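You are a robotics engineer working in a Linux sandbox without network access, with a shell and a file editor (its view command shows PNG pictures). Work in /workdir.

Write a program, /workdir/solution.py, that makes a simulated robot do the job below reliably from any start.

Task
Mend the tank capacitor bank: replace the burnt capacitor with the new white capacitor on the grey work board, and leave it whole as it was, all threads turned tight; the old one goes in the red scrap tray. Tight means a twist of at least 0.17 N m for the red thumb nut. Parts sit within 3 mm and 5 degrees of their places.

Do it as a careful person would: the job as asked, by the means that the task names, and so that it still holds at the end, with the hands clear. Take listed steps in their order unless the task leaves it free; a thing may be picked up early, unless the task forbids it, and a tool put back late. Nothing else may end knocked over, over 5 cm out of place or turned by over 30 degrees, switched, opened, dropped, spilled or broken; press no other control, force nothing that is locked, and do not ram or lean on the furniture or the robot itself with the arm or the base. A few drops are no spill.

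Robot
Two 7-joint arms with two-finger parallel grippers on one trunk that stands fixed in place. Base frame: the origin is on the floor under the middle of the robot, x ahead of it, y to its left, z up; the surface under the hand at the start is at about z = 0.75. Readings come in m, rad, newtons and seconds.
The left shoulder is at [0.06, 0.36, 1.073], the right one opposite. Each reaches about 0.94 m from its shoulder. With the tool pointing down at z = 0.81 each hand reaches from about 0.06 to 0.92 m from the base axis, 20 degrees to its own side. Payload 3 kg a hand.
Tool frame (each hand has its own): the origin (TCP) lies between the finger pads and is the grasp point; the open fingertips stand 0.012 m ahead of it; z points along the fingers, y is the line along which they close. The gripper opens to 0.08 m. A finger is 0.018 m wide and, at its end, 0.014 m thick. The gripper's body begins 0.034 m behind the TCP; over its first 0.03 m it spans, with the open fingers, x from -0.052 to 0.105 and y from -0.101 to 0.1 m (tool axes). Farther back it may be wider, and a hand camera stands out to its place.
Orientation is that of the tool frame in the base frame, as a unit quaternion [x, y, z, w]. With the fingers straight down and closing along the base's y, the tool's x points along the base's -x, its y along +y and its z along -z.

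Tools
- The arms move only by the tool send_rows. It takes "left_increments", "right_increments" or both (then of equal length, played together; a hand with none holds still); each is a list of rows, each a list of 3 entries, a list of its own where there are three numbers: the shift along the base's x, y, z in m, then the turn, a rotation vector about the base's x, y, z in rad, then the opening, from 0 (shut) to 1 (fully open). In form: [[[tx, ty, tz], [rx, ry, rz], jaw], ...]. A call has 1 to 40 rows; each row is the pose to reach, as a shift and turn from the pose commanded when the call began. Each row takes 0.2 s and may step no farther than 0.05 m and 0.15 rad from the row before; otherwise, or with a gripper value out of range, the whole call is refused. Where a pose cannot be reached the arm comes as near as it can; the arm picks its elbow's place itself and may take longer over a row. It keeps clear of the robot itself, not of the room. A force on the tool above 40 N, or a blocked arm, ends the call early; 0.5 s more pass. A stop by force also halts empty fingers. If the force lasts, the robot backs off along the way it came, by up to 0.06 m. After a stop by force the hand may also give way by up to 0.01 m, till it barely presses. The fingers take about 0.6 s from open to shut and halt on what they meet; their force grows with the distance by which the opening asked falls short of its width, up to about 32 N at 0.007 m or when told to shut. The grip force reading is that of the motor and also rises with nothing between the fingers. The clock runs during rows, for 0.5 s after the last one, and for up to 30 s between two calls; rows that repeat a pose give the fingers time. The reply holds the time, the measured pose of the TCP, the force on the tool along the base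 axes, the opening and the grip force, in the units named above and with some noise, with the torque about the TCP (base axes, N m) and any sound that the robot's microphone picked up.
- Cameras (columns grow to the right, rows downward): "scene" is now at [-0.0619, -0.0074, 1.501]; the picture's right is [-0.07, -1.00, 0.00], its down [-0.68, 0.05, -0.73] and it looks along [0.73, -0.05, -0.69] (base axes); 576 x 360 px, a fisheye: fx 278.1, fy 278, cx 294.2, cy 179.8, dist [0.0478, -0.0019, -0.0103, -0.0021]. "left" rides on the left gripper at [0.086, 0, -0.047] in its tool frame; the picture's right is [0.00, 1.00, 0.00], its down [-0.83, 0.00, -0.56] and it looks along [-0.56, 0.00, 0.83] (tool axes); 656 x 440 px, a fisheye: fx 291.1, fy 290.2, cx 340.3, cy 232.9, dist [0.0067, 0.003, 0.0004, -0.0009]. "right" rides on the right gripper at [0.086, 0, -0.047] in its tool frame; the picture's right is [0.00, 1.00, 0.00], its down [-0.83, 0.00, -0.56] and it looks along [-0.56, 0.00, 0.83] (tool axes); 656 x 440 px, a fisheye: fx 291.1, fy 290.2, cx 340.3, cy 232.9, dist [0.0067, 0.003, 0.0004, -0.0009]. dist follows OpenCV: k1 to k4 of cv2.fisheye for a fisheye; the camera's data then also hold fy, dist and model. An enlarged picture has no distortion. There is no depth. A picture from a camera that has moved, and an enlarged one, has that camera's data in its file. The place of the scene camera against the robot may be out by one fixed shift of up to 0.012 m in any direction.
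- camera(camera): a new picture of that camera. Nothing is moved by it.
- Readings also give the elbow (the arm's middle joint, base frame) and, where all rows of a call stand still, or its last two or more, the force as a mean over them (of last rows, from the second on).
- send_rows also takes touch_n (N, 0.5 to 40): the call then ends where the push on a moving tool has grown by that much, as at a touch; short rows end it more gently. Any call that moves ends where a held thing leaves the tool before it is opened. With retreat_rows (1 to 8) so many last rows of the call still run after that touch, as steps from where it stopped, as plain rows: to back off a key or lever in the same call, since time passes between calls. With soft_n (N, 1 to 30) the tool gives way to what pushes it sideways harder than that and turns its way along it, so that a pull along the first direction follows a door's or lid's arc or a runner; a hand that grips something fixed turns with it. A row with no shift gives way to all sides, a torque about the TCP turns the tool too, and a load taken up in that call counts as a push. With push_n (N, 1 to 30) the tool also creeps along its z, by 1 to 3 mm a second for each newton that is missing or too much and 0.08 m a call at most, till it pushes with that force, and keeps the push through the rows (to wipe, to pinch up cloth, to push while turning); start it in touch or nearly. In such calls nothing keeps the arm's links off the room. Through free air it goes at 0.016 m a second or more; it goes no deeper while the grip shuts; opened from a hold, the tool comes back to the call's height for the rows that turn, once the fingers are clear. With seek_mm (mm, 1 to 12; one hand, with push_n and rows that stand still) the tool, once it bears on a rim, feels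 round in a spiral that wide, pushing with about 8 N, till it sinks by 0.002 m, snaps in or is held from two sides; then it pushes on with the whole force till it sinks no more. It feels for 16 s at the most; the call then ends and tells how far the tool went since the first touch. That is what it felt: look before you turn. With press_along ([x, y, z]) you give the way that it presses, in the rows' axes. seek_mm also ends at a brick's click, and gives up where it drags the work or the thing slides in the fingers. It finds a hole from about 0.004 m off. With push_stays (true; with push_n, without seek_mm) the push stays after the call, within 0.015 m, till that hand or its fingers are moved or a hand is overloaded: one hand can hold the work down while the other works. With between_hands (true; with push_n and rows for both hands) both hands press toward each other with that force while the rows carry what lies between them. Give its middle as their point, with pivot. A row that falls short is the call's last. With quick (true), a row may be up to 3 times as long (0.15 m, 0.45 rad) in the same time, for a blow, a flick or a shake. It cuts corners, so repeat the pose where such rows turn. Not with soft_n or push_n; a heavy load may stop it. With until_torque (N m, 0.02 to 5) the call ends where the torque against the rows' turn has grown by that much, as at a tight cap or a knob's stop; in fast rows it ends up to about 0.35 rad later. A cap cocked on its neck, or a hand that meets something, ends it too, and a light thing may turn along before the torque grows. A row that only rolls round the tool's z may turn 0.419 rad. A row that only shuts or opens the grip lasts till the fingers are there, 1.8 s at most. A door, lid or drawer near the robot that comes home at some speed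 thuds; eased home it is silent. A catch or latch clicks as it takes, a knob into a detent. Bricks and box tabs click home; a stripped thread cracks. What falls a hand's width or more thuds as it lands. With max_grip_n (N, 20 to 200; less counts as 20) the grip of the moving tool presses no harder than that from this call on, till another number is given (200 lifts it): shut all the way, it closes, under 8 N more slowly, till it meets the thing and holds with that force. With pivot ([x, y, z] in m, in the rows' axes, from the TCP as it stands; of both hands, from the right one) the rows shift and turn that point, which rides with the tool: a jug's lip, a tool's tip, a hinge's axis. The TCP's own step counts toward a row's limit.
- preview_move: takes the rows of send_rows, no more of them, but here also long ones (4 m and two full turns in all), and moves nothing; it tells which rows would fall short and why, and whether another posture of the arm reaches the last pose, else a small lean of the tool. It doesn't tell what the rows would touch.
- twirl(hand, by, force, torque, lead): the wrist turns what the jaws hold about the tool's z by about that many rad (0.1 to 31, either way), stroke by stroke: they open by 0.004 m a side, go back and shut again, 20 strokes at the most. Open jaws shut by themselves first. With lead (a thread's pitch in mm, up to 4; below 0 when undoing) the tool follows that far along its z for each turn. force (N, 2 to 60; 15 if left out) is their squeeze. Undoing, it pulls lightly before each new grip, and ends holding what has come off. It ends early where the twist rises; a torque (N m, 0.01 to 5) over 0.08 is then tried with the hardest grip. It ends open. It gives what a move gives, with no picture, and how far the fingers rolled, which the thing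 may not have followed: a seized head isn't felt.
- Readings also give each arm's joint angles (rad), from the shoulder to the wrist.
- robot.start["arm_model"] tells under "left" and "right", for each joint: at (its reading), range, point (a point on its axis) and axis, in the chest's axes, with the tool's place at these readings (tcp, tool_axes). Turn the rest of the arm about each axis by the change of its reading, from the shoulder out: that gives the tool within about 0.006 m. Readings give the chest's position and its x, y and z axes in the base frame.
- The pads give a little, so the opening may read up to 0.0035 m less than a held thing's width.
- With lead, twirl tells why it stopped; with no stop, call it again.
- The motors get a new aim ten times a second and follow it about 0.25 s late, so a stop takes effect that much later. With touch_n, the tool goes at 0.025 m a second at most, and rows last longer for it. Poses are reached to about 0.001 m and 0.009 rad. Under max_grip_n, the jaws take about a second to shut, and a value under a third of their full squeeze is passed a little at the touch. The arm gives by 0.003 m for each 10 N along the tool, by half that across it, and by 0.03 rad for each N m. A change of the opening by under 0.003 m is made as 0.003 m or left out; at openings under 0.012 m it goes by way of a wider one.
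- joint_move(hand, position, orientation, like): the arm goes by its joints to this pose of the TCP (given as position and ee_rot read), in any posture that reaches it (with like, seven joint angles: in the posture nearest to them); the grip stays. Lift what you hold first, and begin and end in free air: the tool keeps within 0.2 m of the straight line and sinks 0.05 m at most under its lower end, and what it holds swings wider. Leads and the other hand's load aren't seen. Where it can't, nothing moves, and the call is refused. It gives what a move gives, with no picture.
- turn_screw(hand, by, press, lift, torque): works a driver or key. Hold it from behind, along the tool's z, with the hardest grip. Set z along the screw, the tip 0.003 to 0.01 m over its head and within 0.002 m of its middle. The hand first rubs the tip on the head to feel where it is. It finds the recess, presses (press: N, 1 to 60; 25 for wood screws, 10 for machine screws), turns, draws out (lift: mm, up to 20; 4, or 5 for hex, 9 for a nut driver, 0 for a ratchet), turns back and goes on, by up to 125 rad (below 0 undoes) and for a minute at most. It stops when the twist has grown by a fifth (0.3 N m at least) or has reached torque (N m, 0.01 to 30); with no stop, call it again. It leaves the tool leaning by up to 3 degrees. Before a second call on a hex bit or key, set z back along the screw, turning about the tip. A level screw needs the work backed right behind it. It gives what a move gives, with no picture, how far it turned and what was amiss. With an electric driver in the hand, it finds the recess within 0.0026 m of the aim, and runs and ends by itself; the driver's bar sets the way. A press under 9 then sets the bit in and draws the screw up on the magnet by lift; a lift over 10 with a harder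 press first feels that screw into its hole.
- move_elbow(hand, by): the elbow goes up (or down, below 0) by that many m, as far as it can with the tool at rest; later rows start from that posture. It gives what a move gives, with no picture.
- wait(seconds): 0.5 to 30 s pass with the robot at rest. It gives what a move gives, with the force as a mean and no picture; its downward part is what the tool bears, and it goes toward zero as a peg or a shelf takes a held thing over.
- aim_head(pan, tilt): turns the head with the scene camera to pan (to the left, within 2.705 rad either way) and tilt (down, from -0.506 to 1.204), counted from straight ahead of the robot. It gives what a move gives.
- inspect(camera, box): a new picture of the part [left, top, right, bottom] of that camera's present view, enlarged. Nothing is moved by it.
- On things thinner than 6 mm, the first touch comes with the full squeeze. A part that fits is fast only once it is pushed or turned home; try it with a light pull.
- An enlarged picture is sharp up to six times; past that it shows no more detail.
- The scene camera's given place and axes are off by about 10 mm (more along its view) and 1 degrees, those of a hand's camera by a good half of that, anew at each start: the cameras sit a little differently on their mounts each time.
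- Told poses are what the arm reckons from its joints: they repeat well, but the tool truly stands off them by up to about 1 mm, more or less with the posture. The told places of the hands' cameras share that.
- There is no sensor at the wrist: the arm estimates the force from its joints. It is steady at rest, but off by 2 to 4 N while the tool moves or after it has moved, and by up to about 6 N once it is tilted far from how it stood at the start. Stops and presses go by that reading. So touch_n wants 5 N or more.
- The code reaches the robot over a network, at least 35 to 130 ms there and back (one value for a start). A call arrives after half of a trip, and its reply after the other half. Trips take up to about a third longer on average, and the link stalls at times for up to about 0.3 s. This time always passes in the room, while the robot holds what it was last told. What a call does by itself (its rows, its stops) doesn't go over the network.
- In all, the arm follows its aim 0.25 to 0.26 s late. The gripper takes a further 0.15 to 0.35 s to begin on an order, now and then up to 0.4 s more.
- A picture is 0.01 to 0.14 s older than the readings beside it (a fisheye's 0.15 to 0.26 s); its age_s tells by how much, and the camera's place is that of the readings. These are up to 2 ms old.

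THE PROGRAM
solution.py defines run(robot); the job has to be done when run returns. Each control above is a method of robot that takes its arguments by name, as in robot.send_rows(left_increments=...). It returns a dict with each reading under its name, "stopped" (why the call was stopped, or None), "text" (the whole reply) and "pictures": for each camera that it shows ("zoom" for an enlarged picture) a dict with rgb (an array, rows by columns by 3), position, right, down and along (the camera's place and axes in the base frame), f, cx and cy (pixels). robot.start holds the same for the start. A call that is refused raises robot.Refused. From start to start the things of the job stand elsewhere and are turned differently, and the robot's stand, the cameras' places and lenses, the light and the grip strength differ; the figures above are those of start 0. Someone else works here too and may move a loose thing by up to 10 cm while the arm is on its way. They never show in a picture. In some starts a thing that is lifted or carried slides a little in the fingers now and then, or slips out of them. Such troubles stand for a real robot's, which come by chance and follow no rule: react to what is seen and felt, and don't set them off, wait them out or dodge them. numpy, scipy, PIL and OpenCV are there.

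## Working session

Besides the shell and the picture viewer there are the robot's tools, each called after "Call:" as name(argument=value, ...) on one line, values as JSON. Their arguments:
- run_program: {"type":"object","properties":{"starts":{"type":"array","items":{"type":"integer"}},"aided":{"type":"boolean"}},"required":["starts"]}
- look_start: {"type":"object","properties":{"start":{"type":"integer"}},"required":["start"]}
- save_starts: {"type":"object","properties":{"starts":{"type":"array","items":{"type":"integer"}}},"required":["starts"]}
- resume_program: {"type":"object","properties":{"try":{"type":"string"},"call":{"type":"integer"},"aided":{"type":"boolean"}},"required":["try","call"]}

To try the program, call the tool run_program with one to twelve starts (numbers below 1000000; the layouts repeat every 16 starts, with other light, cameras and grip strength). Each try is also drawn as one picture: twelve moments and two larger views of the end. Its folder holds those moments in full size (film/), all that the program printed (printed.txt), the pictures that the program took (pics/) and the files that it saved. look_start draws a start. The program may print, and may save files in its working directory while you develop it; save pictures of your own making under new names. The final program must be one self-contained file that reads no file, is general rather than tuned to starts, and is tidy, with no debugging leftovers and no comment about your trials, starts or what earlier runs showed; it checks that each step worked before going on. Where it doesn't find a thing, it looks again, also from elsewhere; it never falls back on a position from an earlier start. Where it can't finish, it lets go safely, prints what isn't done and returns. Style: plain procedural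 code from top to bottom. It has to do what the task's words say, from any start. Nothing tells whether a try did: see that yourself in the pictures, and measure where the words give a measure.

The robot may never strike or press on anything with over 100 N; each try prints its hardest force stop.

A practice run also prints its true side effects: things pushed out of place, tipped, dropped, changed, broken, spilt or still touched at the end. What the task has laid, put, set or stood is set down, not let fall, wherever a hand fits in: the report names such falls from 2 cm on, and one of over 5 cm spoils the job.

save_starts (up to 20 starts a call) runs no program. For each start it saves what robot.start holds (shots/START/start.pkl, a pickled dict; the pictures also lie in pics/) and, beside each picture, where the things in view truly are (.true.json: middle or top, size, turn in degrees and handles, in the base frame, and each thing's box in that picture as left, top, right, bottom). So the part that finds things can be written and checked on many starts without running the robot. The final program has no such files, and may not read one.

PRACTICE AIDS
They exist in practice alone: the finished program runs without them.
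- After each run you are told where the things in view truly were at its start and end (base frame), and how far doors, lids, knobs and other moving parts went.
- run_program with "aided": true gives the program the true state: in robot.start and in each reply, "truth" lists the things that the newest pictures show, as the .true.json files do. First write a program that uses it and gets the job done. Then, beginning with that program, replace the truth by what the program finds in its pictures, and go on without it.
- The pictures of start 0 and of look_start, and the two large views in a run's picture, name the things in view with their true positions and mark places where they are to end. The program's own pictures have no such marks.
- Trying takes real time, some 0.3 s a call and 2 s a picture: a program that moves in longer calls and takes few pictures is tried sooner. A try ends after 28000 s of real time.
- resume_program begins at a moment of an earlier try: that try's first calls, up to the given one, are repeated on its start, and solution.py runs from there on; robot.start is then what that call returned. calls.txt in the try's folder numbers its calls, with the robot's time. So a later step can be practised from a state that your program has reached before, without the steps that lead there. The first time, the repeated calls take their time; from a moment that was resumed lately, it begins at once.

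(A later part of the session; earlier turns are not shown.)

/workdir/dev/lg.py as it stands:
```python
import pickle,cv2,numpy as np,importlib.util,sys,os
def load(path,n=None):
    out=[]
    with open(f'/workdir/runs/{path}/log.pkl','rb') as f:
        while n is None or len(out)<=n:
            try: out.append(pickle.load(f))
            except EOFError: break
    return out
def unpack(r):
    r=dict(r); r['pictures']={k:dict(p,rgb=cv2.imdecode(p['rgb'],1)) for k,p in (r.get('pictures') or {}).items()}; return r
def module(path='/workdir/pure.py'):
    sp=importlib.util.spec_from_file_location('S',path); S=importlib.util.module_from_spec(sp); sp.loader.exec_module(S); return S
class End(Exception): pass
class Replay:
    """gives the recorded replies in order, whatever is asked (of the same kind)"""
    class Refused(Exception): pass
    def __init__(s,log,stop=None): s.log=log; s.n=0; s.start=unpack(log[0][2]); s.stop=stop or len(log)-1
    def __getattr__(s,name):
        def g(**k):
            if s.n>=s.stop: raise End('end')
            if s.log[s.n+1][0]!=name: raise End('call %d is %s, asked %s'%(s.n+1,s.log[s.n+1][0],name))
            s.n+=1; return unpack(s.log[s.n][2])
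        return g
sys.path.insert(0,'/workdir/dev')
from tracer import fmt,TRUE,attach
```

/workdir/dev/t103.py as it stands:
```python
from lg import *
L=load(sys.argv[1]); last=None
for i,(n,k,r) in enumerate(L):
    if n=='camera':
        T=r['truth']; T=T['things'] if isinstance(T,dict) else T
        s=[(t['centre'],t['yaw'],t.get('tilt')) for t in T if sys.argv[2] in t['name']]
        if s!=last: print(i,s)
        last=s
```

```bash
cd /workdir; sed -n 1060,1600p pure.py
```

```text
    resting, resting_share = search(trial, pictures, 0.06, fallen=True)
    askew, askew_share = search(trial, pictures, 0.06, fallen=True, freedom=ANYHOW)
    options = [(resting_share, resting, "loose"), (askew_share - 0.04, askew, "loose")]
    if is_seat(thing["seat"]):
        options.append(((share_on_seat(thing, pictures) or 0) + 0.1, seat_pose(thing["seat"]), thing["seat"]))
    share, found, place = max(options, key=lambda option: option[0])
    if not is_seen(share):
        return False
    if place == "loose":
        found = right_way_round(thing, found, pictures)
    thing.update(pose=found, known=found, place=place, examined=True, doubtful=False,
                 toppled=lean_of(found) > STEEP)
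    return True


def right_way_round(thing, frame, pictures):
    """The pose or its reverse, for a part whose outline hardly tells one end from the other."""
    kind, known = thing["shape"], thing["known"]
    if kind is NUT and abs(frame[2, 2]) > 0.9:
        upside_down = any(shows_boss(frame, picture) for picture in pictures)
        return frame if upside_down == (frame[2, 2] < 0) else end_for_end(kind, frame)
    if kind is NUT and known is not None and frame[:2, 2] @ known[:2, 2] < -0.3:
        return turned_over(kind, frame)   # it points the way that it last leaned
    if kind is GUARD and any(lacks_handle(frame, picture) for picture in pictures):
        return turned_over(kind, frame)
    if kind is CAPACITOR and lean_of(frame) > STEEP:
        return max(frame, end_for_end(kind, frame),
                   key=lambda way: sum(terminal_glint(way, picture) for picture in pictures))
    return frame


def end_for_end(kind, frame):
    return frame @ pose(UP * kind["top"], (np.pi, 0, 0))


def turned_over(kind, frame):
    return frame @ pose(2 * kind["middle"], (np.pi, 0, 0))


def lacks_handle(frame, picture):
    """Whether the guard is as yellow in the middle as elsewhere, though this pose has its handle in view."""
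    points = carry(frame, [(x, 0, 0.004) for x in np.linspace(-0.08, 0.08, 17)])
    _, green, blue = sample(picture, picture["image"], points[None])[0].T
    facing = unit(picture["eye"] - points[8]) @ frame[:3, 2] > 0.3
    return facing and (green - blue)[7:10].min() > max(0.7 * np.median(green - blue), 0.15)


def terminal_glint(frame, picture):
    """How much brighter the place of a capacitor's terminal is than what lies on either side of it."""
    axis = carry(frame, UP * (CAPACITOR["top"] + np.linspace(0.003, 0.006, 4)[:, None]))
    across = unit(np.cross(frame[:3, 2], axis[0] - picture["eye"]))
    points = axis + across * np.linspace(-0.005, 0.005, 11)[:, None, None]
    levels = sample(picture, picture["image"], points).mean((1, 2))
    return levels[3:-3].max() - max(levels[0], levels[-1])


def shows_boss(frame, picture):
    """Whether a nut that lies flat shows the dark flank of its boss, and so is upside down."""
    top = carry(frame, UP * NUT["top"] / 2) + UP * NUT["top"] / 2
    toward = picture["eye"] - top
    angles = np.arctan2(toward[1], toward[0]) + np.linspace(-0.6, 0.6, 7)
    rays = np.c_[np.cos(angles), np.sin(angles), 0 * angles][:, None] * np.linspace(0.004, 0.012, 17)[:, None]
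    red = sample(picture, picture["image"], top + rays)[..., 0].mean(0)
    brim = np.minimum(np.maximum.accumulate(red), np.maximum.accumulate(red[::-1])[::-1])
    return bool((red < 0.94 * brim).any())


# ---------------------------------------------------------------- handling

def aim(plan, thing, target, gap):
    """Hovers over the planned pose until a fresh look no longer changes the plan."""
    goal = plan(thing, target)
    for _ in range(4):
        if goal is None:
            break
        travel(above(goal, gap, world["table"] + 0.08 * (not world["held"])))
        world["picture"] = observe()
        previous, goal = goal, plan(thing, target)
        if goal is not None and distance(goal, previous) < 0.004 and norm(turn_between(goal, previous)) < 0.1:
            break
    return goal


def sink(height, overshoot=0.0):
    """Lowers the tool to a touch, or this far past the height; tells how far above that it ends."""
    if feel_along(height - overshoot) and tool()[2, 3] > height + 0.003:
        feel_along(height - overshoot, force=9)
    return tool()[2, 3] - height


def rise_clear():
    travel(above(tool(), 0.03))


def surround(thing, grasp):
    """Lowers the open fingers round the thing."""
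    if not is_sure_of(thing):
        raise Astray("it is not where it was")
    travel(above(grasp, 0.03))
    if sink(grasp[2, 3]) > 0.003:
        raise Astray("the fingers met something on their way to it")


def check_grip(thing):
    if abs(world["reading"]["left_opening"] - thing["shape"]["width"] + 0.001) > 0.003:
        raise Astray("the fingers did not close on it")


def lift(thing):
    """Takes up the gripped thing and draws it clear of all that it sits on."""
    thing["place"], thing["doubtful"], world["held"] = "held", False, thing
    clear = above(tool(), 0.005)[2, 3]
    if feel_along(clear, force=15) and feel_along(clear, force=20):
        raise Astray("it is stuck")


def pick(thing, target):
    """Grips the thing in a way that suits the target and lifts it; false if there is no room for that."""
    world["opening"] = thing["shape"]["width"] + FINGER_ROOM
    grasp = aim(plan_grasp, thing, target, 0.05)
    entry = None if grasp is None else way_in(thing, grasp, relief(others()))
    if entry is None:
        return False
    surround(thing, entry)
    if entry is not grasp and not follow(path(tool(), grasp, 0.005), touch_n=8):
        raise Astray("the fingers met something on their way to it")
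    set_fingers(0)
    check_grip(thing)
    # The pads centre the thing and square it up; in the other directions it stays where it was.
    missed = inv(tool()) @ grasp
    thing["grip"] = (pose(missed[:3, 3] * (1, 0, 1), turn_between(pose(), missed) * (0, 1, 0))
                     @ inv(grasp) @ thing["pose"])
    lift(thing)
    return True


def let_go(thing):
    world["held"] = None
    set_fingers(thing["shape"]["width"] + FINGER_ROOM)
    rise_clear()


def line_up(thing, goal):
    """Repeats the approach until the arm's scatter leaves no point of the load far to one side."""
    for _ in range(6):
        travel(goal)
        if sideways(thing["shape"], thing["pose"], goal @ thing["grip"]) < 0.0005:
            return


def put(thing, target):
    """Sets the held thing down at the target; false, and still holding it, if it does not go there."""
    for offset in SEAT_OFFSETS if is_seat(target) else [(0, 0)] * 3:
        release = aim(plan_release, thing, target, LONGEST_SLIDE)
        if release is None:
            return False
        if target == "tray" and not is_sure_of(world["tray"]):
            find(world["tray"])
            continue
        if is_seat(target):
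            release = release @ pose((*offset, 0))
            line_up(thing, above(release, 0.004))
        else:
            travel(above(release, LONGEST_SLIDE))
        gap = sink(release[2, 3], OVERSHOOT)
        if 0.001 - OVERSHOOT < gap < (0.003 if is_seat(target) else LONGEST_SLIDE):
            thing["pose"] = nudged(thing["pose"], -UP * gap)
            let_go(thing)
            check_placed(thing, target)
            return True
        feel_along(above(release, 0.005)[2, 3], force=20)
    return False


def check_placed(thing, target):
    """Makes sure by a picture of where the thing has come to rest."""
    if is_seat(target):
        thing["place"], thing["pose"] = target, seat_pose(target)
        height = height_on_stud(thing, observe())
        stayed = height is not None and abs(height - target[1]) < 0.003
    else:
        upright = lean_of(thing["pose"]) < 0.06
        thing["pose"] = nudged(thing["pose"], turn=np.cross(thing["pose"][:3, 2], UP))
        thing["place"], thing["known"] = "loose", thing["pose"]
        observe()
        stayed = upright and thing["seen"] and not thing["toppled"]
    if not stayed:
        find(thing)


def is_at(thing, target):
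    if target == "tray":
        middle = carry(inv(world["tray"]["pose"]) @ thing["pose"], UP * thing["shape"]["top"] / 2)
        return np.abs(middle).max() < 0.036
    return thing["place"] == target if is_seat(target) else not thing["toppled"]


def drag(thing, touch, shift):
    """Presses the shut fingertips on a thing that cannot be gripped as it lies, and draws them along."""
    world["opening"] = 0.0
    travel(above(touch, 0.02))
    if abs(sink(touch[2, 3], OVERSHOOT)) < 0.005:
        pressed = nudged(tool(), UP * -0.0015)
        follow([pressed] + path(pressed, nudged(pressed, shift), 0.005), touch_n=20)
    rise_clear()


def make_room(thing):
    """Moves a part aside that keeps the fingers from the thing, or else tips it over or draws it away."""
    blocker = blocker_of(thing)
    if blocker:
        transfer(blocker, "aside")
    elif not is_seat(thing["place"]):
        plan = plan_tip(thing) if stands_on_handle(thing) else plan_drag(thing)
        if plan is not None:
            drag(thing, *plan)


def take(thing, target):
    """Takes the thing up, and tells where it can go: the target, or else a free spot on the way."""
    if thing["shape"] is NUT and is_seat(thing["place"]):
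        unscrew(thing)
        return target
    for step in (target, "parked"):
        if pick(thing, step):
            return step
    if is_sure_of(thing):
        make_room(thing)
    raise Astray("there was no room for the fingers round it")


def transfer(thing, target):
    """Moves a part to a seat on the bank, to the "tray", or to a free spot ("parked", or well "aside")."""
    for _ in range(10):
        try:
            step = take(thing, target)
            if put(thing, step):
                if step == target and is_at(thing, target):
                    return
            elif put(thing, "parked"):
                find(thing)
            else:
                raise Unfinished(f"there is no place to put the {thing['name']} down")
        except Astray as trouble:
            recover(thing, trouble)
    raise Unfinished(f"the {thing['name']} does not go where it belongs")


def recover(thing, trouble):
    """Lets go, and finds out where the thing is now, and any part near it that it may have knocked."""
    print(f"Looking for the {thing['name']} again: {trouble}.")
    let_go(thing)
    world["robot"].wait(seconds=1.5)
    if not is_seat(thing["place"]) or height_on_stud(thing, observe()) is None:
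        find(thing)
    for other in neighbours(thing):
        if other["doubtful"]:
            examine(other, other["pose"])


# ---------------------------------------------------------------- the nuts

def stroke(nut, angle):
    """Grips the nut and turns it with the wrist: above 0 undoes it, below 0 presses it on."""
    roll(0, -NUT_PRESS * (angle < 0), angle)
    check_grip(nut)
    x, height = nut["place"]
    nut["place"] = (x, float(np.clip(height + angle * LEAD_PER_RAD, NUT_SEAT, NUT_START)))
    nut["pose"] = seat_pose(nut["place"])


def swing_back(nut, end):
    """Opens the fingers and turns them to where the next stroke begins, level with the nut."""
    goal = plan_turn(nut, end)
    roll(NUT["width"] + FINGER_ROOM, goal[2, 3] - tool()[2, 3], hand_angles(goal)[0] - hand_angles(tool())[0])


def unscrew(nut):
    """Turns the nut until it follows a light pull, and lifts it off."""
    world["opening"] = NUT["width"] + FINGER_ROOM
    surround(nut, aim(plan_turn, nut, -1, 0.04))
    for _ in range(24):
        stroke(nut, np.clip((NUT_START - nut["place"][1]) / LEAD_PER_RAD + 0.3, SHORT_STROKE, WRIST_SWEEP))
        if nut["place"][1] > NUT_START - 0.0003:
            nut["grip"], start = inv(tool()) @ nudged(nut["pose"], centring(nut)), tool()
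            send([row(UP * 0.004)] * 3)
            if tool()[2, 3] - start[2, 3] > 0.0025:
                lift(nut)
                return
            send([row(UP * -0.004)])
        swing_back(nut, -1)
    rise_clear()
    raise Unfinished(f"the {nut['name']} does not come off")


def centring(nut):
    return (tool() - nut["pose"])[:3, 3] * (1, 1, 0)


def run_down(nut):
    """Turns the nut down its stud until it is about to bear on the guard."""
    for _ in range(4):
        world["opening"] = NUT["width"] + FINGER_ROOM
        grasp = aim(plan_turn, nut, 1, 0.04)
        height = height_on_stud(nut, world["picture"])
        if height is not None:
            nut["place"] = (nut["place"][0], float(np.clip(height, NUT_SEAT, NUT_START)))
            nut["pose"] = seat_pose(nut["place"])
        strokes = int((nut["place"][1] - NUT_SEAT - 0.0005) / (WRIST_SWEEP * LEAD_PER_RAD))
        if strokes <= 0:
            return
        surround(nut, at_height(grasp, plan_turn(nut, 1)[2, 3]))
        for _ in range(strokes):
            stroke(nut, -WRIST_SWEEP)
            swing_back(nut, 1)
        rise_clear()
    raise Unfinished(f"the {nut['name']} does not run down its thread")


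def twist_home():
    """Twists the nut up to the torque and gives how far the fingers rolled; inf if the torque never came."""
    reply = world["reading"] = world["robot"].twirl(
        hand="left", by=4.5, force=60, torque=NUT_TORQUE, lead=THREAD_PITCH * 1000)
    rolled = re.search(r"fingers rolled: (\S+)", reply["text"])
    return abs(float(rolled[1])) if rolled and "stopped:" in reply["text"] else np.inf


def tighten(nut):
    """Turns the nut until it no longer gives under the twist asked for."""
    world["opening"] = NUT["width"] + FINGER_ROOM
    surround(nut, aim(plan_turn, nut, 0.3, 0.04))
    rolled = np.inf
    for _ in range(8):
        stroke(nut, -SHORT_STROKE)
        swing_back(nut, 0.3)
        before, rolled = rolled, twist_home()
        # On a tight nut the fingers roll hardly at all, or a little each time where the pads slip.
        if rolled < 0.15 or max(before, rolled) < 0.55:
            rise_clear()
            return
        swing_back(nut, 0.3)
    rise_clear()
    raise Unfinished(f"the {nut['name']} does not get tight")


def persist(step, nut):
    """Repeats a step on a nut for as long as it goes astray."""
    for _ in range(4):
        try:
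            step(nut)
            return
        except Astray as trouble:
            recover(nut, trouble)
            if not is_seat(nut["place"]):
                transfer(nut, nut["seat"])
    raise Unfinished(f"the {nut['name']} cannot be turned")


# ---------------------------------------------------------------- the job

def bank_in(pictures):
    """A rough pose of the bank, from the long yellow patch of its guard; None if there is none."""
    for picture in pictures:
        for middle, length, yaw in patches(picture, dict(name="", shape=GUARD), GUARD_SEAT + 0.007):
            if 0.14 < length < 0.26:
                rough = pose(np.r_[middle[:2], world["table"] + BOARD_THICKNESS], UP * yaw)
                return rough if rough[:2, 1] @ middle[:2] < 0 else nudged(rough, turn=UP * np.pi)
    return None


def overview():
    """Finds the bank from afar, then from above, and gives the picture from above."""
    pictures = [prepared(picture) for picture in world["robot"].start["pictures"].values()]
    for y in (0.3, 0.05, -0.15, 0.15):
        world["board"]["pose"] = bank_in(pictures)
        if world["board"]["pose"] is not None:
            go_over(carry(world["board"]["pose"], (-0.06, 0.03, 0)), 0.25)
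            picture = take_picture()
            rough = world["board"]["pose"] = bank_in([picture])
            if rough is not None:
                set_bank(rough)
                return picture
        travel(hand_pose((0.6, y, 1.1), 0))
        pictures = [take_picture()]
    raise Unfinished("the bank cannot be found")


def balance_colours(picture):
    """Scales the colours so that the work board comes out a middle grey."""
    front_strip = list(product(np.linspace(-0.25, 0.25, 40), (0.06, 0.07, 0.08), [0]))
    points = carry(world["board"]["pose"], front_strip)
    points = points[unhidden(picture, points, others())]
    world["gain"] = world["gain"] * 0.55 / np.median(sample(picture, picture["image"], points[None])[0], 0)


def survey_bank(guard, nuts):
    """Measures the bank, and how the camera sits on the hand, from several sides."""
    picture = overview()
    balance_colours(picture)
    pictures = [prepared(picture, picture["hand"])]
    for x, aside in ((0, -np.pi / 2), (0.07, 0), (-0.084, np.pi / 2), (-0.084, 0), (None, None)):
        found, share = fit([world["base"], guard, *nuts], pictures, (0.02, 0.02, 0, 0, 0, 0.1),
                           reach=0.016, camera_play=CAMERA_PLAY)
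        set_bank(found)
        if x is not None:
            go_over(carry(found, (x, 0, 0)), 0.15, aside)
            pictures.append(take_picture())
    if (share or 0) < SURE:
        raise Unfinished("the bank does not look as expected")
    return pictures


def gauge_height(nut):
    """Touches the top of a nut, and moves the whole model to the height that this shows."""
    world["opening"] = NUT["width"] / 2
    top = nut["pose"][2, 3] + NUT["top"] + FINGERTIP
    travel(hand_pose(np.r_[nut["pose"][:2, 3], top + 0.03], working_heading()))
    error = sink(top, 0.03)
    rise_clear()
    if abs(error) > 0.025:
        raise Unfinished("the bank does not stand where it seemed to")
    world["table"] += error
    world["mount"][2] -= error
    for thing in others():
        thing["pose"] = nudged(thing["pose"], UP * error)


def darkest(capacitors, pictures):
    """The capacitor whose side looks darkest."""
    levels = []
    for capacitor in capacitors:
        angles, heights = np.meshgrid(np.linspace(0.6, 2.5, 12), np.linspace(0.012, 0.036, 8))
        side = np.c_[0.013 * np.cos(angles.ravel()), 0.013 * np.sin(angles.ravel()), heights.ravel()]
        points = carry(capacitor["pose"], side)
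        levels.append(np.median(np.concatenate([
            sample(picture, picture["image"], points[None])[0, unhidden(picture, points, others())].min(1)
            for picture in pictures])))
    if not min(levels) < 0.6 * sorted(levels)[1]:
        raise Unfinished("no capacitor looks burnt")
    return capacitors[np.argmin(levels)]


def spot(thing, pictures):
    """Finds a loose thing in the pictures at hand, or else by looking round."""
    found, share = max((search(thing, [picture]) for picture in pictures), key=lambda result: result[1])
    if share > SURE:
        thing["pose"] = found
    else:
        find(thing)


def mend(to_do):
    """Does the job, and strikes each step off the list when it is done."""
    world["board"] = add_thing("work board", BOARD, "fixed")
    world["base"] = add_thing("bank", BASE, "fixed")
    capacitors = [add_thing(f"capacitor {k + 1}", CAPACITOR, (x, CAPACITOR_SEAT)) for k, x in enumerate(CUPS)]
    bar = add_thing("bus bar", BAR, (0, BAR_SEAT))
    sleeves = [add_thing(f"sleeve {k + 1}", SLEEVE, (x, SLEEVE_SEAT)) for k, x in enumerate(STUDS)]
    guard = add_thing("guard", GUARD, (0, GUARD_SEAT))
    nuts = [add_thing(f"nut {k + 1}", NUT, (x, NUT_SEAT)) for k, x in enumerate(STUDS)]
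    world["tray"] = add_thing("scrap tray", TRAY)
    new = add_thing("new capacitor", CAPACITOR)

    rest_right_arm()
    pictures = survey_bank(guard, nuts)
    gauge_height(nuts[0])
    for picture in pictures:
        correct_camera(picture)
    board, share = fit([world["board"]], pictures[::2], (0.03, 0.03, 0, 0, 0, 0.1), reach=0.04)
    if not is_seen(share):
        raise Unfinished("the work board cannot be found")
    world["board"]["pose"] = board
    burnt = darkest(capacitors, pictures)
    burnt.update(name="burnt capacitor", shape=BURNT)
    spot(world["tray"], pictures)
    spot(new, pictures)
    new["seat"] = burnt["seat"]
    for nut in nuts:
        nut["seat"] = (nut["seat"][0], NUT_START)

    stack = [*nuts, guard, *sleeves, bar]
    for part in stack:
        transfer(part, "parked")
    to_do.pop(0)
    transfer(burnt, "tray")
    burnt["place"] = "scrapped"
    to_do.pop(0)
    transfer(new, new["seat"])
    to_do.pop(0)
    for part in reversed(stack):
        transfer(part, part["seat"])
    to_do.pop(0)
    # Both nuts are run down before either is tightened, lest the first one lever the stack.
    for nut in nuts:
        persist(run_down, nut)
    for nut in nuts + nuts[:1]:
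        persist(tighten, nut)
    to_do.pop(0)


def withdraw():
    """Sets down whatever is still held, and takes the hand clear of the work."""
    held = world["held"]
    try:
        if held and not put(held, "parked"):
            sink(world["table"])
    except (Unfinished, Astray) as trouble:
        print(f"The {held['name']} may not be where it was meant to rest: {trouble}.")
    world["held"] = None
    set_fingers(min(world["reading"]["left_opening"] + FINGER_ROOM, FULL_OPENING))
    feel_along(max(tool()[2, 3], world["table"] + 0.15), force=20)
    follow(drawn_in(path(tool(), at_height(tool(), max(tool()[2, 3], world["table"] + 0.25)), 0.035)))


def run(robot):
    world.clear()
    world.update(robot=robot, reading=robot.start, things=[], held=None, opening=0.04,
                 table=TABLE_HEIGHT, mount=np.zeros(6), gain=np.full(3, 1 / 255))
    to_do = ["taking the bank apart", "putting the burnt capacitor in the tray",
             "fitting the new capacitor", "putting the bank together", "tightening the nuts"]
    try:
        mend(to_do)
        print("The bank is mended.")
    except (Unfinished, Astray, robot.Refused) as trouble:
        print(f"Stopped: {trouble}. Not done: {', '.join(to_do)}.")
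    withdraw()
```

```bash
cd /workdir; cat dev/resume.py; cat dev/calls.py; cat dev/tracer.py; cat dev/many.sh; cat build.py
```

```text
"""resume.py RUN CALL 'code': solution.py that restores the model as it was at that picture, then runs the code (by = things by name)"""
from vw import *
import base64,subprocess,textwrap
run,c,code=sys.argv[1],int(sys.argv[2]),sys.argv[3]
st=[e[2] for e in snapped(run) if e[0]=='pic' and e[1]==c][0]; st=dict(st,reading=None)
open('/tmp/resume_tail.py','w').write('''import pickle as _p, base64 as _b
def mend(to_do):
    st=_p.loads(_b.b64decode(%r)); st['reading']=world['reading']; world.update(st)
    for t in world['things']: t['shape']=globals()[t['shape']]; t.setdefault('toppled',False); t.setdefault('doubtful',False); t.setdefault('known',None)
    by={t['name']:t for t in world['things']}; world.update(held=by.get(st['held']),base=by['bank'],board=by['work board'],tray=by['scrap tray'])
%s
'''%(base64.b64encode(pickle.dumps(st)).decode(),textwrap.indent(code,'    ')))
subprocess.run('cd /workdir; python3 build.py dev/tracer.py /tmp/resume_tail.py dev/rec.py',shell=True)
from lg import *
import re
from scipy.spatial.transform import Rotation as Rot
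def show(run,a,b):
    L=load(run)
    for i in range(a,min(b,len(L))):
        n,k,r=L[i]
        if n=='camera': print(i,'camera'); continue
        if 'refused' in r: print(i,n,r); continue
        d=''
        if n=='send_rows' and 'left_increments' in k:
            rows=k['left_increments']; d='%d rows to %s rz %.2f jaw %.0f %s'%(len(rows),(np.array(rows[-1][0])*1e3).round(1),rows[-1][1][2],rows[-1][2]*80,{x:y for x,y in k.items() if x!='left_increments'} or '')
        if n=='twirl': d=' | '.join(l for l in r['text'].split('\n') if re.match('fingers|strokes|stopped',l))[:110]
        if 'left_position' not in r: print(i,n,r['text'][:100]); continue
        P=np.linalg.inv(TRUE)@np.r_[r['left_position'],1]
        print(i,r['t'],d or n,'->',(P[:3]*1e3).round(1),'o%.1f'%(r['left_opening']*1e3),'F',r['left_wrist_force'],'Tz',r['left_wrist_torque'][2],(r['stopped'] or '')[:50],'SOUND' if 'sound' in r['text'] else '')
if __name__=='__main__': show(sys.argv[1],int(sys.argv[2]),int(sys.argv[3]))
import numpy as np
from numpy.linalg import inv
TRUE=np.eye(4); TRUE[:2,:2]=np.sqrt(.5)*np.array([[1,-1],[1,1]]); TRUE[:3,3]=(0.7636,0.0567,0.756)
def fmt(v):
    if isinstance(v,np.ndarray) and v.shape==(4,4):
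        L=inv(TRUE)@v; return '<%.1f %.1f %.1f y%.1f l%.1f>'%(*(L[:3,3]*1e3),np.degrees(np.arctan2(L[1,0],L[0,0])),np.degrees(np.arccos(min(1,abs(L[2,2])))))
    if isinstance(v,dict): return v.get('name','pic')
    if isinstance(v,(float,np.floating)): return '%.4g'%v
    if isinstance(v,(tuple,list)): return '('+','.join(fmt(x) for x in v[:4])+')'
    if isinstance(v,np.ndarray): return str(v.round(3)) if v.size<7 else 'array'
    return getattr(v,'__name__',str(v))
def attach(S,level=1,file=None,count=lambda:''):
    W=S.world; st=dict(share=None)
    def out(*a): print('%6.1f'%W['reading']['t'],count(),*a,flush=True,file=file)
    def wrap(name,before=False,extra=None,when=None):
        if not hasattr(S,name): return
        f=getattr(S,name)
        def g(*a,**k):
            if before: out('>',name,*[fmt(x) for x in a])
            r=f(*a,**k)
            if not before and (when is None or when(r,a)): out('  ',name,*[fmt(x) for x in a if not (isinstance(x,dict) and 'rgb' in x)],'=',fmt(r),extra(*a) if extra else '')
            return r
        g.__name__=name; setattr(S,name,g)
    f=S.fit
    def fit(*a,**k):
        r=f(*a,**k); st['share']=r[1]; st['fit']=r[0]; return r
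    S.fit=fit
    for n in ('transfer','make_room','drag','find','refind_bank','run_down','tighten','withdraw'): wrap(n,True)
    wrap('survey_bank',extra=lambda *a:'%s mount %s share %s gain %s'%(fmt(W['base']['pose']),(W['mount']*1e3).round(1),fmt(st['share']),(W['gain']*255).round(2)))
    wrap('gauge_height',extra=lambda *a:'table %.4f'%W['table']); wrap('bank_in'); wrap('darkest')
    wrap('spot',extra=lambda t,p:fmt(t['pose'])+' board '+fmt(W['board']['pose']))
    wrap('examine',extra=lambda t,g:fmt(t['pose'])+' '+fmt(t['place'])); wrap('search',when=lambda r,a:r[0] is not None)
    wrap('height_on_stud')
    wrap('sink',when=lambda r,a:len(a)>1 or r>0.002,extra=lambda *a:'F%s'%W['reading']['left_wrist_force'])
    wrap('track_bank',extra=lambda p:fmt(st['fit'])+' '+fmt(st['share']),when=lambda r,a:level>1 or (st['share'] or 0)<0.75)
    wrap('track',extra=lambda t,p:fmt(t['pose'])+' '+fmt(st['share']),when=lambda r,a:level>2 or (st['share'] is not None and st['share']<0.6))
    if level>1:
        wrap('track_load',extra=lambda p:'grip %s'%(W['held']['grip'][:3,3]*1e3).round(1)); wrap('aim')
        wrap('lift',extra=lambda t:'grip %s'%(t['grip'][:3,3]*1e3).round(1))
#!/bin/bash
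# usage: many.sh tag < lines of mock args
export OMP_NUM_THREADS=1 OPENBLAS_NUM_THREADS=1 TR=${TR:-1}; mkdir -p /tmp/m/$1; cp /workdir/pure.py /tmp/m/$1/sol.py; export SOL=/tmp/m/$1/sol.py
xargs -P2 -I{} bash -c "python3 /workdir/dev/mock.py {} > '/tmp/m/$1/{}.txt' 2>&1"
import sys,glob
src=''.join(open(f).read().rstrip('\n')+'\n\n\n' for f in sorted(glob.glob('/workdir/src/[a-z]_*.py'))).rstrip('\n')+'\n'
open('/workdir/pure.py','w').write(src)
if len(sys.argv)>1:
    tail=''.join('\n\n'+open(f).read() for f in sys.argv[1:] if f!='pure')
    open('/workdir/solution.py','w').write(src+tail)
print(len(src.split('\n')),'lines')
```

```bash
cd /workdir/dev; python3 resume.py 022_start65 72 'g=by["guard"]; g["pose"]=world["board"]["pose"]@pose((0,0.13,0.05)); g["place"]="held"; world["opening"]=0.062
find(g)
transfer(g,"parked")
transfer(g,g["seat"])'; python3 calls.py 022_start65 68 84; awk 'length>110' ../pure.py | wc -l
```

```text
1586 lines
68 182.3 1 rows to [0. 0. 0.] rz 0.00 jaw 36  -> [95.2 81.4 14.9] o36.9 F [1.3, -0.3, 2.4] Tz 0.27  
69 183.5 3 rows to [ 0.  0. 30.] rz 0.00 jaw 36  -> [95.  81.1 45. ] o36.9 F [0.4, 0.7, -0.4] Tz 0.16  
70 camera
71 186.3 10 rows to [  -9.9 -124.6  116.8] rz 0.00 jaw 62  -> [ -0.5   0.5 161.9] o61.9 F [0.9, -0.1, 0.0] Tz 0.15  
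72 camera
73 187.7 3 rows to [ -0.1   0.7 -33.6] rz 0.00 jaw 62  -> [  0.3   0.4 127.9] o61.9 F [0.6, -0.2, -0.2] Tz 0.07  
74 189.5 6 rows to [  0.    0.  -29.6] rz 0.00 jaw 62 {'touch_n': 7} -> [ 0.5  0.8 98. ] o61.9 F [2.0, 0.3, 1.5] Tz 0.19  
75 191.2 1 rows to [0. 0. 0.] rz 0.00 jaw 0  -> [ 0.6  0.8 98.2] o49.4 F [1.8, 0.4, 1.6] Tz 0.2  
76 192.8 5 rows to [ 0.   0.  23.1] rz 0.00 jaw 0 {'touch_n': 15} -> [  0.7   1.  121.5] o49.4 F [1.5, 0.7, -2.3] Tz -0.12  
77 195.4 4 rows to [-45.   43.7   7.8] rz -0.00 jaw 58  -> [ -1.1  62.4 128.9] o58.2 F [0.8, 0.9, 0.9] Tz 0.07  
78 197.8 1 rows to [0. 0. 0.] rz 0.00 jaw 0  -> [1.00e-01 6.31e+01 1.29e+02] o0.0 F [0.4, 0.5, 1.1] Tz 0.06  
79 199.2 1 rows to [0. 0. 0.] rz 0.00 jaw 62  -> [1.00e-01 6.31e+01 1.29e+02] o62.4 F [0.2, 0.6, 1.3] Tz 0.07  
80 200.3 3 rows to [ 0.  0. 30.] rz 0.00 jaw 62  -> [ -0.4  63.6 160. ] o62.4 F [1.5, -1.0, 0.6] Tz 0.05  
81 202.4 wait -> [ -0.4  63.6 159.8] o62.4 F [1.6, -0.9, 0.5] Tz 0.04  
82 203.6 3 rows to [0.7 0.2 3.8] rz -0.00 jaw 62  -> [  0.3  63.2 163.2] o62.4 F [1.4, 0.4, -0.9] Tz -0.02  
83 camera
0
```

Call:
resume_program(try="022_start65", call=81, aided=true)

```text
start 65: the program ran to its end; ended at 632 s after 103 calls; force stops 0; side effects: none; picture: runs/038_start65/film.png
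truly, at the start (base frame, m): white capacitor middle [0.802, 0.095, 0.796], turned -135.0 degrees; white capacitor middle [0.776, 0.069, 0.796], turned -135.0 degrees; white capacitor middle [0.83, 0.013, 0.782], turned -85.0 degrees; white capacitor middle [0.725, 0.019, 0.796], turned -135.0 degrees; copper bus bar middle [0.764, 0.057, 0.824], turned -135.0 degrees; blue spacer sleeve middle [0.823, 0.116, 0.828], turned -135.0 degrees; blue spacer sleeve middle [0.704, -0.003, 0.828], turned -135.0 degrees; yellow guard middle [0.764, 0.057, 0.846], turned -135.0 degrees; red thumb nut middle [0.823, 0.116, 0.847], turned -135.0 degrees; red thumb nut middle [0.704, -0.003, 0.847], turned -135.0 degrees; burnt capacitor middle [0.751, 0.044, 0.796], turned -135.0 degrees; red scrap tray top [0.559, -0.099, 0.76], turned -135.0 degrees; red scrap tray middle [0.559, -0.099, 0.77], turned -135.0 degrees; tank bank leaflet middle [0.83, -0.187, 0.883], turned -136.0 degrees; capacitor bank base middle [0.764, 0.057, 0.806], turned -135.0 degrees; grey work board middle [0.764, 0.057, 0.758], turned -135.0 degrees
truly, at the end (base frame, m): white capacitor middle [0.802, 0.096, 0.796], turned -135.0 degrees; white capacitor middle [0.776, 0.07, 0.796], turned -135.0 degrees; white capacitor middle [0.83, 0.013, 0.782], turned -85.0 degrees; white capacitor middle [0.725, 0.019, 0.796], turned -135.0 degrees; copper bus bar middle [0.764, 0.057, 0.824], turned -135.0 degrees; blue spacer sleeve middle [0.823, 0.117, 0.828], turned -135.0 degrees; blue spacer sleeve middle [0.704, -0.002, 0.828], turned -135.0 degrees; yellow guard middle [0.657, 0.141, 0.762], turned -69.0 degrees; red thumb nut middle [0.774, 0.182, 0.762], turned 98.0 degrees; red thumb nut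 middle [0.634, 0.05, 0.762], turned 116.0 degrees; burnt capacitor middle [0.751, 0.045, 0.796], turned -135.0 degrees; red scrap tray top [0.559, -0.099, 0.76], turned -135.0 degrees; capacitor bank base middle [0.764, 0.057, 0.806], turned -135.0 degrees; grey work board middle [0.764, 0.057, 0.758], turned -135.0 degrees; red scrap tray middle [0.559, -0.099, 0.77], turned -135.0 degrees; tank bank leaflet middle [0.83, -0.187, 0.883], turned -136.0 degrees
Looking for the guard again: there was no room for the fingers round it.
Looking for the guard again: there was no room for the fingers round it.
Looking for the guard again: there was no room for the fingers round it.
Looking for the guard again: there was no room for the fingers round it.
Looking for the guard again: there was no room for the fingers round it.
Looking for the guard again: there was no room for the fingers round it.
Looking for the guard again: there was no room for the fingers round it.
Looking for the guard again: there was no room for the fingers round it.
Looking for the guard again: there was no room for the fingers round it.
Looking for the guard again: there was no room for the fingers round it.
Stopped: the guard does not go where it belongs. Not done: taking the bank apart, putting the burnt capacitor in the tray, fitting the new capacitor, putting the bank together, tightening the nuts.
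t 632.1 cpu 285
```

```bash
cd /workdir; head -60 runs/038_start65/trace.txt; cd dev; python3 t103.py 038_start65 guard | head -30; ls ../runs/038_start65/pics | head -20
```

```text
 202.4 0 > find guard
 203.8 2    search guard (pic) = (<-25.5 121.4 -6.2 y66.1 l0.0>,0.8373) 
 211.6 6    search guard (pic,pic) 0.06 = (<-18.9 137.5 10.2 y66.2 l56.2>,0.4724) 
 211.6 6    search guard (pic,pic) 0.06 = (<-19.6 136.9 10.2 y66.2 l37.9>,1) 
 211.6 6    examine guard <-25.5 121.4 -6.2 y66.1 l0.0> = True <-21.8 137.9 13.4 y66.2 l37.9> loose
 211.6 6 > transfer guard parked
 211.6 6    aim plan_grasp guard parked 0.05 = None 
 211.6 6    aim plan_grasp guard parked 0.05 = None 
 211.6 6 > make_room guard
 235.7 9 > find guard
 241.3 11    search guard (pic) = (<-21.1 128.4 -6.2 y66.2 l0.0>,0.8154) 
 249.3 15    search guard (pic,pic) 0.06 = (<-18.9 137.3 10.2 y66.2 l56.2>,0.4817) 
 249.3 15    search guard (pic,pic) 0.06 = (<-19.6 136.8 10.4 y66.2 l37.8>,1) 
 249.3 15    examine guard <-21.1 128.4 -6.2 y66.2 l0.0> = True <-21.9 137.8 13.5 y66.2 l37.8> loose
 276.3 19    search nut 1 (pic,pic) 0.06 = (<-97.3 86.9 -0.2 y-113.4 l0.0>,1) 
 276.3 19    search nut 1 (pic,pic) 0.06 = (<-96.9 86.7 -0.1 y-118.2 l2.5>,1) 
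 276.3 19    examine nut 1 <-97.4 86.4 -0.4 y-116.7 l0.0> = True <-97.3 86.9 -0.2 y-113.4 l0.0> loose
 276.3 19    aim plan_grasp guard parked 0.05 = None 
 276.3 19    aim plan_grasp guard parked 0.05 = None 
 276.3 19 > make_room guard
 283.9 22 > find guard
 289.6 24    search guard (pic) = (<-20.8 128.7 -6.2 y66.2 l0.0>,0.8046) 
 297.8 28    search guard (pic,pic) 0.06 = (<-19.1 137.4 10.2 y66.2 l56.2>,0.4819) 
 297.8 28    search guard (pic,pic) 0.06 = (<-19.8 136.7 10.2 y66.2 l37.9>,1) 
 297.8 28    examine guard <-20.8 128.7 -6.2 y66.2 l0.0> = True <-22.0 137.7 13.3 y66.2 l37.9> loose
 297.8 28    aim plan_grasp guard parked 0.05 = None 
 297.8 28    aim plan_grasp guard parked 0.05 = None 
 297.8 28 > make_room guard
 325.0 31 > find guard
 330.6 33    search guard (pic) = (<-20.8 128.5 -6.2 y66.2 l0.0>,0.8046) 
 338.6 37    search guard (pic,pic) 0.06 = (<-19.2 137.5 10.2 y66.2 l56.2>,0.4911) 
 338.6 37    search guard (pic,pic) 0.06 = (<-19.7 137.0 10.0 y66.2 l37.7>,1) 
 338.6 37    examine guard <-20.8 128.5 -6.2 y66.2 l0.0> = True <-22.0 138.0 13.1 y66.2 l37.7> loose
 338.6 37    aim plan_grasp guard parked 0.05 = None 
 338.6 37    aim plan_grasp guard parked 0.05 = None 
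 338.6 37 > make_room guard
 362.5 40 > find guard
 368.2 42    search guard (pic) = (<-21.2 128.2 -6.2 y66.1 l0.0>,0.8281) 
 376.0 46    search guard (pic,pic) 0.06 = (<-19.1 137.4 10.2 y66.2 l56.2>,0.4865) 
 376.0 46    search guard (pic,pic) 0.06 = (<-19.8 136.9 10.2 y66.2 l37.8>,1) 
 376.0 46    examine guard <-21.2 128.2 -6.2 y66.1 l0.0> = True <-22.0 137.9 13.3 y66.2 l37.8> loose
 376.0 46    aim plan_grasp guard parked 0.05 = None 
 376.0 46    aim plan_grasp guard parked 0.05 = None 
 376.0 46 > make_room guard
 401.0 49 > find guard
 406.6 51    search guard (pic) = (<-20.7 129.3 -6.2 y66.1 l0.0>,0.8171) 
 414.4 55    search guard (pic,pic) 0.06 = (<-18.7 137.5 10.2 y66.1 l56.2>,0.4792) 
 414.4 55    search guard (pic,pic) 0.06 = (<-19.5 137.0 10.2 y66.2 l37.8>,1) 
 414.4 55    examine guard <-20.7 129.3 -6.2 y66.1 l0.0> = True <-21.7 138.0 13.4 y66.2 l37.8> loose
 414.4 55    aim plan_grasp guard parked 0.05 = None 
 414.4 55    aim plan_grasp guard parked 0.05 = None 
 414.4 55 > make_room guard
 439.8 58 > find guard
 445.5 60    search guard (pic) = (<-21.2 128.4 -6.2 y66.1 l0.0>,0.8154) 
 453.5 64    search guard (pic,pic) 0.06 = (<-18.8 137.6 10.2 y66.1 l56.2>,0.484) 
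 453.5 64    search guard (pic,pic) 0.06 = (<-19.6 137.1 10.4 y66.2 l37.9>,1) 
 453.5 64    examine guard <-21.2 128.4 -6.2 y66.1 l0.0> = True <-21.8 138.1 13.5 y66.2 l37.9> loose
 453.5 64    aim plan_grasp guard parked 0.05 = None 
 453.5 64    aim plan_grasp guard parked 0.05 = None 
 453.5 64 > make_room guard
2 [([0.657, 0.141, 0.762], -69.0, 143)]
108_left.json
108_left.png
110_left.json
110_left.png
113_left.json
113_left.png
119_left.json
119_left.png
121_left.json
121_left.png
124_left.json
124_left.png
127_left.json
127_left.png
129_left.json
129_left.png
135_left.json
135_left.png
137_left.json
137_left.png
```

View /workdir/runs/038_start65/film.png

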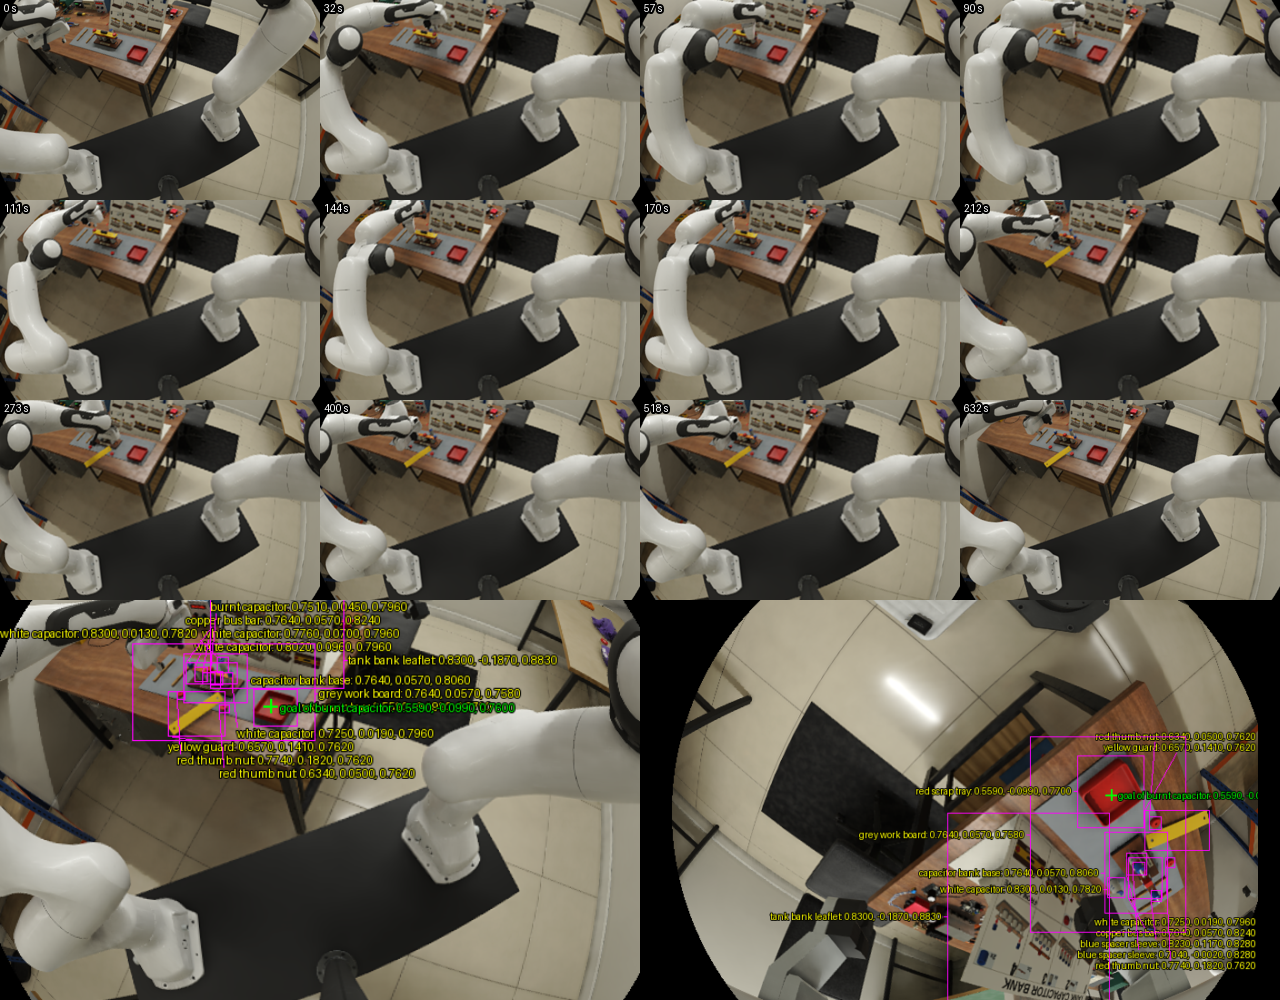

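```bash
cd /workdir/dev; cat vw.py; cat t103.py; cat t105.py | head -60; cat dropper.py; cat rec.py
```

```text
from lg import *
import copy
def replay(run,stop,path='/workdir/pure.py',hook=None):
    """replays a run with a given program up to a call; returns module and the robot"""
    S=module(path); R=Replay(load(run,stop),stop)
    if hook: hook(S,R)
    try: S.run(R)
    except End as e:
        if str(e)!='end': print('replay ended:',e)
    return S,R
def draw(S,pic,things,zoom=2,box=None,raw=False):
    im=np.clip(pic['image']*255*1.3,0,255).astype(np.uint8)[...,::-1].copy(); im=cv2.resize(im,None,fx=zoom,fy=zoom,interpolation=cv2.INTER_CUBIC)
    for t in things:
        for solid in t['shape']['marks']:
            P,O=S.outline(solid,t['pose'],pic['eye']); free=S.unhidden(pic,P+0.0007*O,S.others(t)+[t])
            if not free.any(): continue
            P,O=P[free],O[free]; f=S.edge_offsets(pic,P,O,solid['colour'],0.0015)
            for p,ok in zip(S.project(pic,P),np.abs(f)<0.0015): cv2.circle(im,tuple(np.rint((p+0.5)*zoom-0.5).astype(int)),1,(0,255,0) if ok else (255,0,255),-1)
    if box: im=im[box[1]*zoom:box[3]*zoom,box[0]*zoom:box[2]*zoom]
    return im
def snaps(run,calls,path):
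    """world states right after the pictures of these calls"""
    out={}
    def hook(S,R):
        f=S.take_picture
        def g():
            p=f()
            if R.n in calls: W=S.world; out[R.n]=(p,copy.deepcopy({k:v for k,v in W.items() if k not in('robot','picture')},{id(t['shape']):t['shape'] for t in W['things']}))
            return p
        S.take_picture=g
    S,R=replay(run,max(calls),path,hook); return S,out
def restore(S,st,reply=None):
    W=S.world; W.clear(); W.update(copy.deepcopy(st))
    for t in W['things']: t['shape']=getattr(S,t['shape']); t.setdefault('doubtful',False)
    by={t['name']:t for t in W['things']}; W.update(held=by.get(st['held']),base=by['bank'],board=by['work board'],tray=by['scrap tray'])
    if reply is not None: return by,S.prepared(unpack(reply)['pictures']['left'],dict(pose=S.tool(),shape=S.fingers(round(W['reading']['left_opening']*1000))))
    return by
def snapped(run): return pickle.load(open(f'/tmp/snap/{run}.pkl','rb'))
import glob
def allruns(): return sorted(os.path.basename(f)[:-4] for f in glob.glob('/tmp/snap/*.pkl'))
def at(S,run,c):
    for kind,i,st,x in snapped(run):
        if kind=='pic' and i==c:
            by,pic=restore(S,st,x); return by,pic,x
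def plain(pic): return np.clip(pic['image']*255*1.3,0,255).astype(np.uint8)[...,::-1].copy()
from lg import *
L=load(sys.argv[1]); last=None
for i,(n,k,r) in enumerate(L):
    if n=='camera':
        T=r['truth']; T=T['things'] if isinstance(T,dict) else T
        s=[(t['centre'],t['yaw'],t.get('tilt')) for t in T if sys.argv[2] in t['name']]
        if s!=last: print(i,s)
        last=s
from vw import *
S=module(); out=[]
def ratio(frame,pic):
    points = S.carry(frame, [(x, 0, 0.004) for x in np.linspace(-0.08, 0.08, 17)])
    _, g, b = S.sample(pic, pic["image"], points[None])[0].T
    return round(float((g-b)[7:10].min()),2),round(float(np.median(g-b)),2),round(float(S.unit(pic["eye"] - points[8]) @ frame[:3, 2]),2)
n=0; best=[]
for run in allruns():
    for kind,i,st,x in snapped(run):
        if kind!='pic' or i<20 and run!='036_start98': continue
        by,pic=restore(S,st,x); g=by['guard']
        if g['pose'] is None or g['place']=='held': continue
        if S.norm(pic['eye']-g['pose'][:3,3])>0.25 or not S.in_view(pic,g['pose'][None,:3,3])[0]: continue
        if not S.is_seen(S.edge_equations([g],[pic],0.0015,g['pose'])[2]): continue
        n+=1; r=ratio(g['pose'],pic)
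        if S.lacks_handle(g['pose'],pic): print('flip',run,i,fmt(g['pose']),r)
        elif r[2]>0.3: best.append(r[0])
        if g['pose'][2,2]<-0.3:
            w=S.turned_over(S.GUARD,g['pose']); out.append((run,i,bool(S.lacks_handle(w,pic)),ratio(w,pic)))
print(n,np.sort(best)[-5:]); print(out[:8])
by,pic,x=at(S,'036_start98',2)
for c in (2,4,6):
    by,pic,x=at(S,'036_start98',c); f=TRUE@S.pose((0.0071,0.1428,0.0096),(0,0,np.radians(-11.9))); print(c,S.lacks_handle(f,pic),ratio(f,pic))
_rng=np.random.default_rng(); _lift=lift; _send=send; _due={}
def lift(thing):
    _lift(thing)
    _due.clear()
    if not thing['toppled'] and _rng.random()<dict(nut=.2,sleeve=.08,burnt=.12,new=.15,guard=.22,bus=.12)[thing['name'].split()[0]]: _due.update(rows=int(_rng.integers(1,11)))
_done={}
def send(rows,**options):
    if _due and world['held'] and not options:
        k=_due['rows']
        if k>len(rows): _due['rows']-=len(rows)
        else:
            _due.clear(); h=world['held']; o=(h['shape']['width']+0.008)/FULL_OPENING
            k=max(k-1,0); rows=[[r[0],r[1],r[2] if i<k else o] for i,r in enumerate(rows[:k+2])]
            world['reading']=world['robot'].send_rows(left_increments=rows)
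            print('DROP',h['name'],'t',world['reading']['t'])
            return _send([row(UP*0.0)])
    return _send(rows,**options)
import pickle as _pk, time as _tm, traceback as _tb
class _G:
    def __getattr__(s,n):
        if n in globals(): return globals()[n]
        raise AttributeError(n)
    def __setattr__(s,n,v): globals()[n]=v
def _pack(r):
    r=dict(r); r['pictures']={k:dict(p,rgb=cv2.imencode('.png',np.ascontiguousarray(p['rgb']))[1]) for k,p in (r.get('pictures') or {}).items()}; return r
class _Rec:
    def __init__(s,robot):
        s.robot=robot; s.start=robot.start; s.Refused=robot.Refused; s.f=open('log.pkl','wb'); _pk.dump(('start',{},_pack(robot.start)),s.f); s.n=0
    def __getattr__(s,name):
        f=getattr(s.robot,name)
        def g(**k):
            s.n+=1
            try: r=f(**k)
            except s.Refused as e:
                _pk.dump((name,k,dict(refused=str(e))),s.f); s.f.flush(); raise
            _pk.dump((name,k,_pack(r)),s.f); s.f.flush(); return r
        return g
_run=run
def run(robot):
    R=_Rec(robot); f=open('trace.txt','w')
    attach(_G(),2,f,lambda:R.n)
    try: _run(R)
    except Exception: print(_tb.format_exc()[-900:])
    print('t',world['reading']['t'],'cpu',round(_tm.process_time()))
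```

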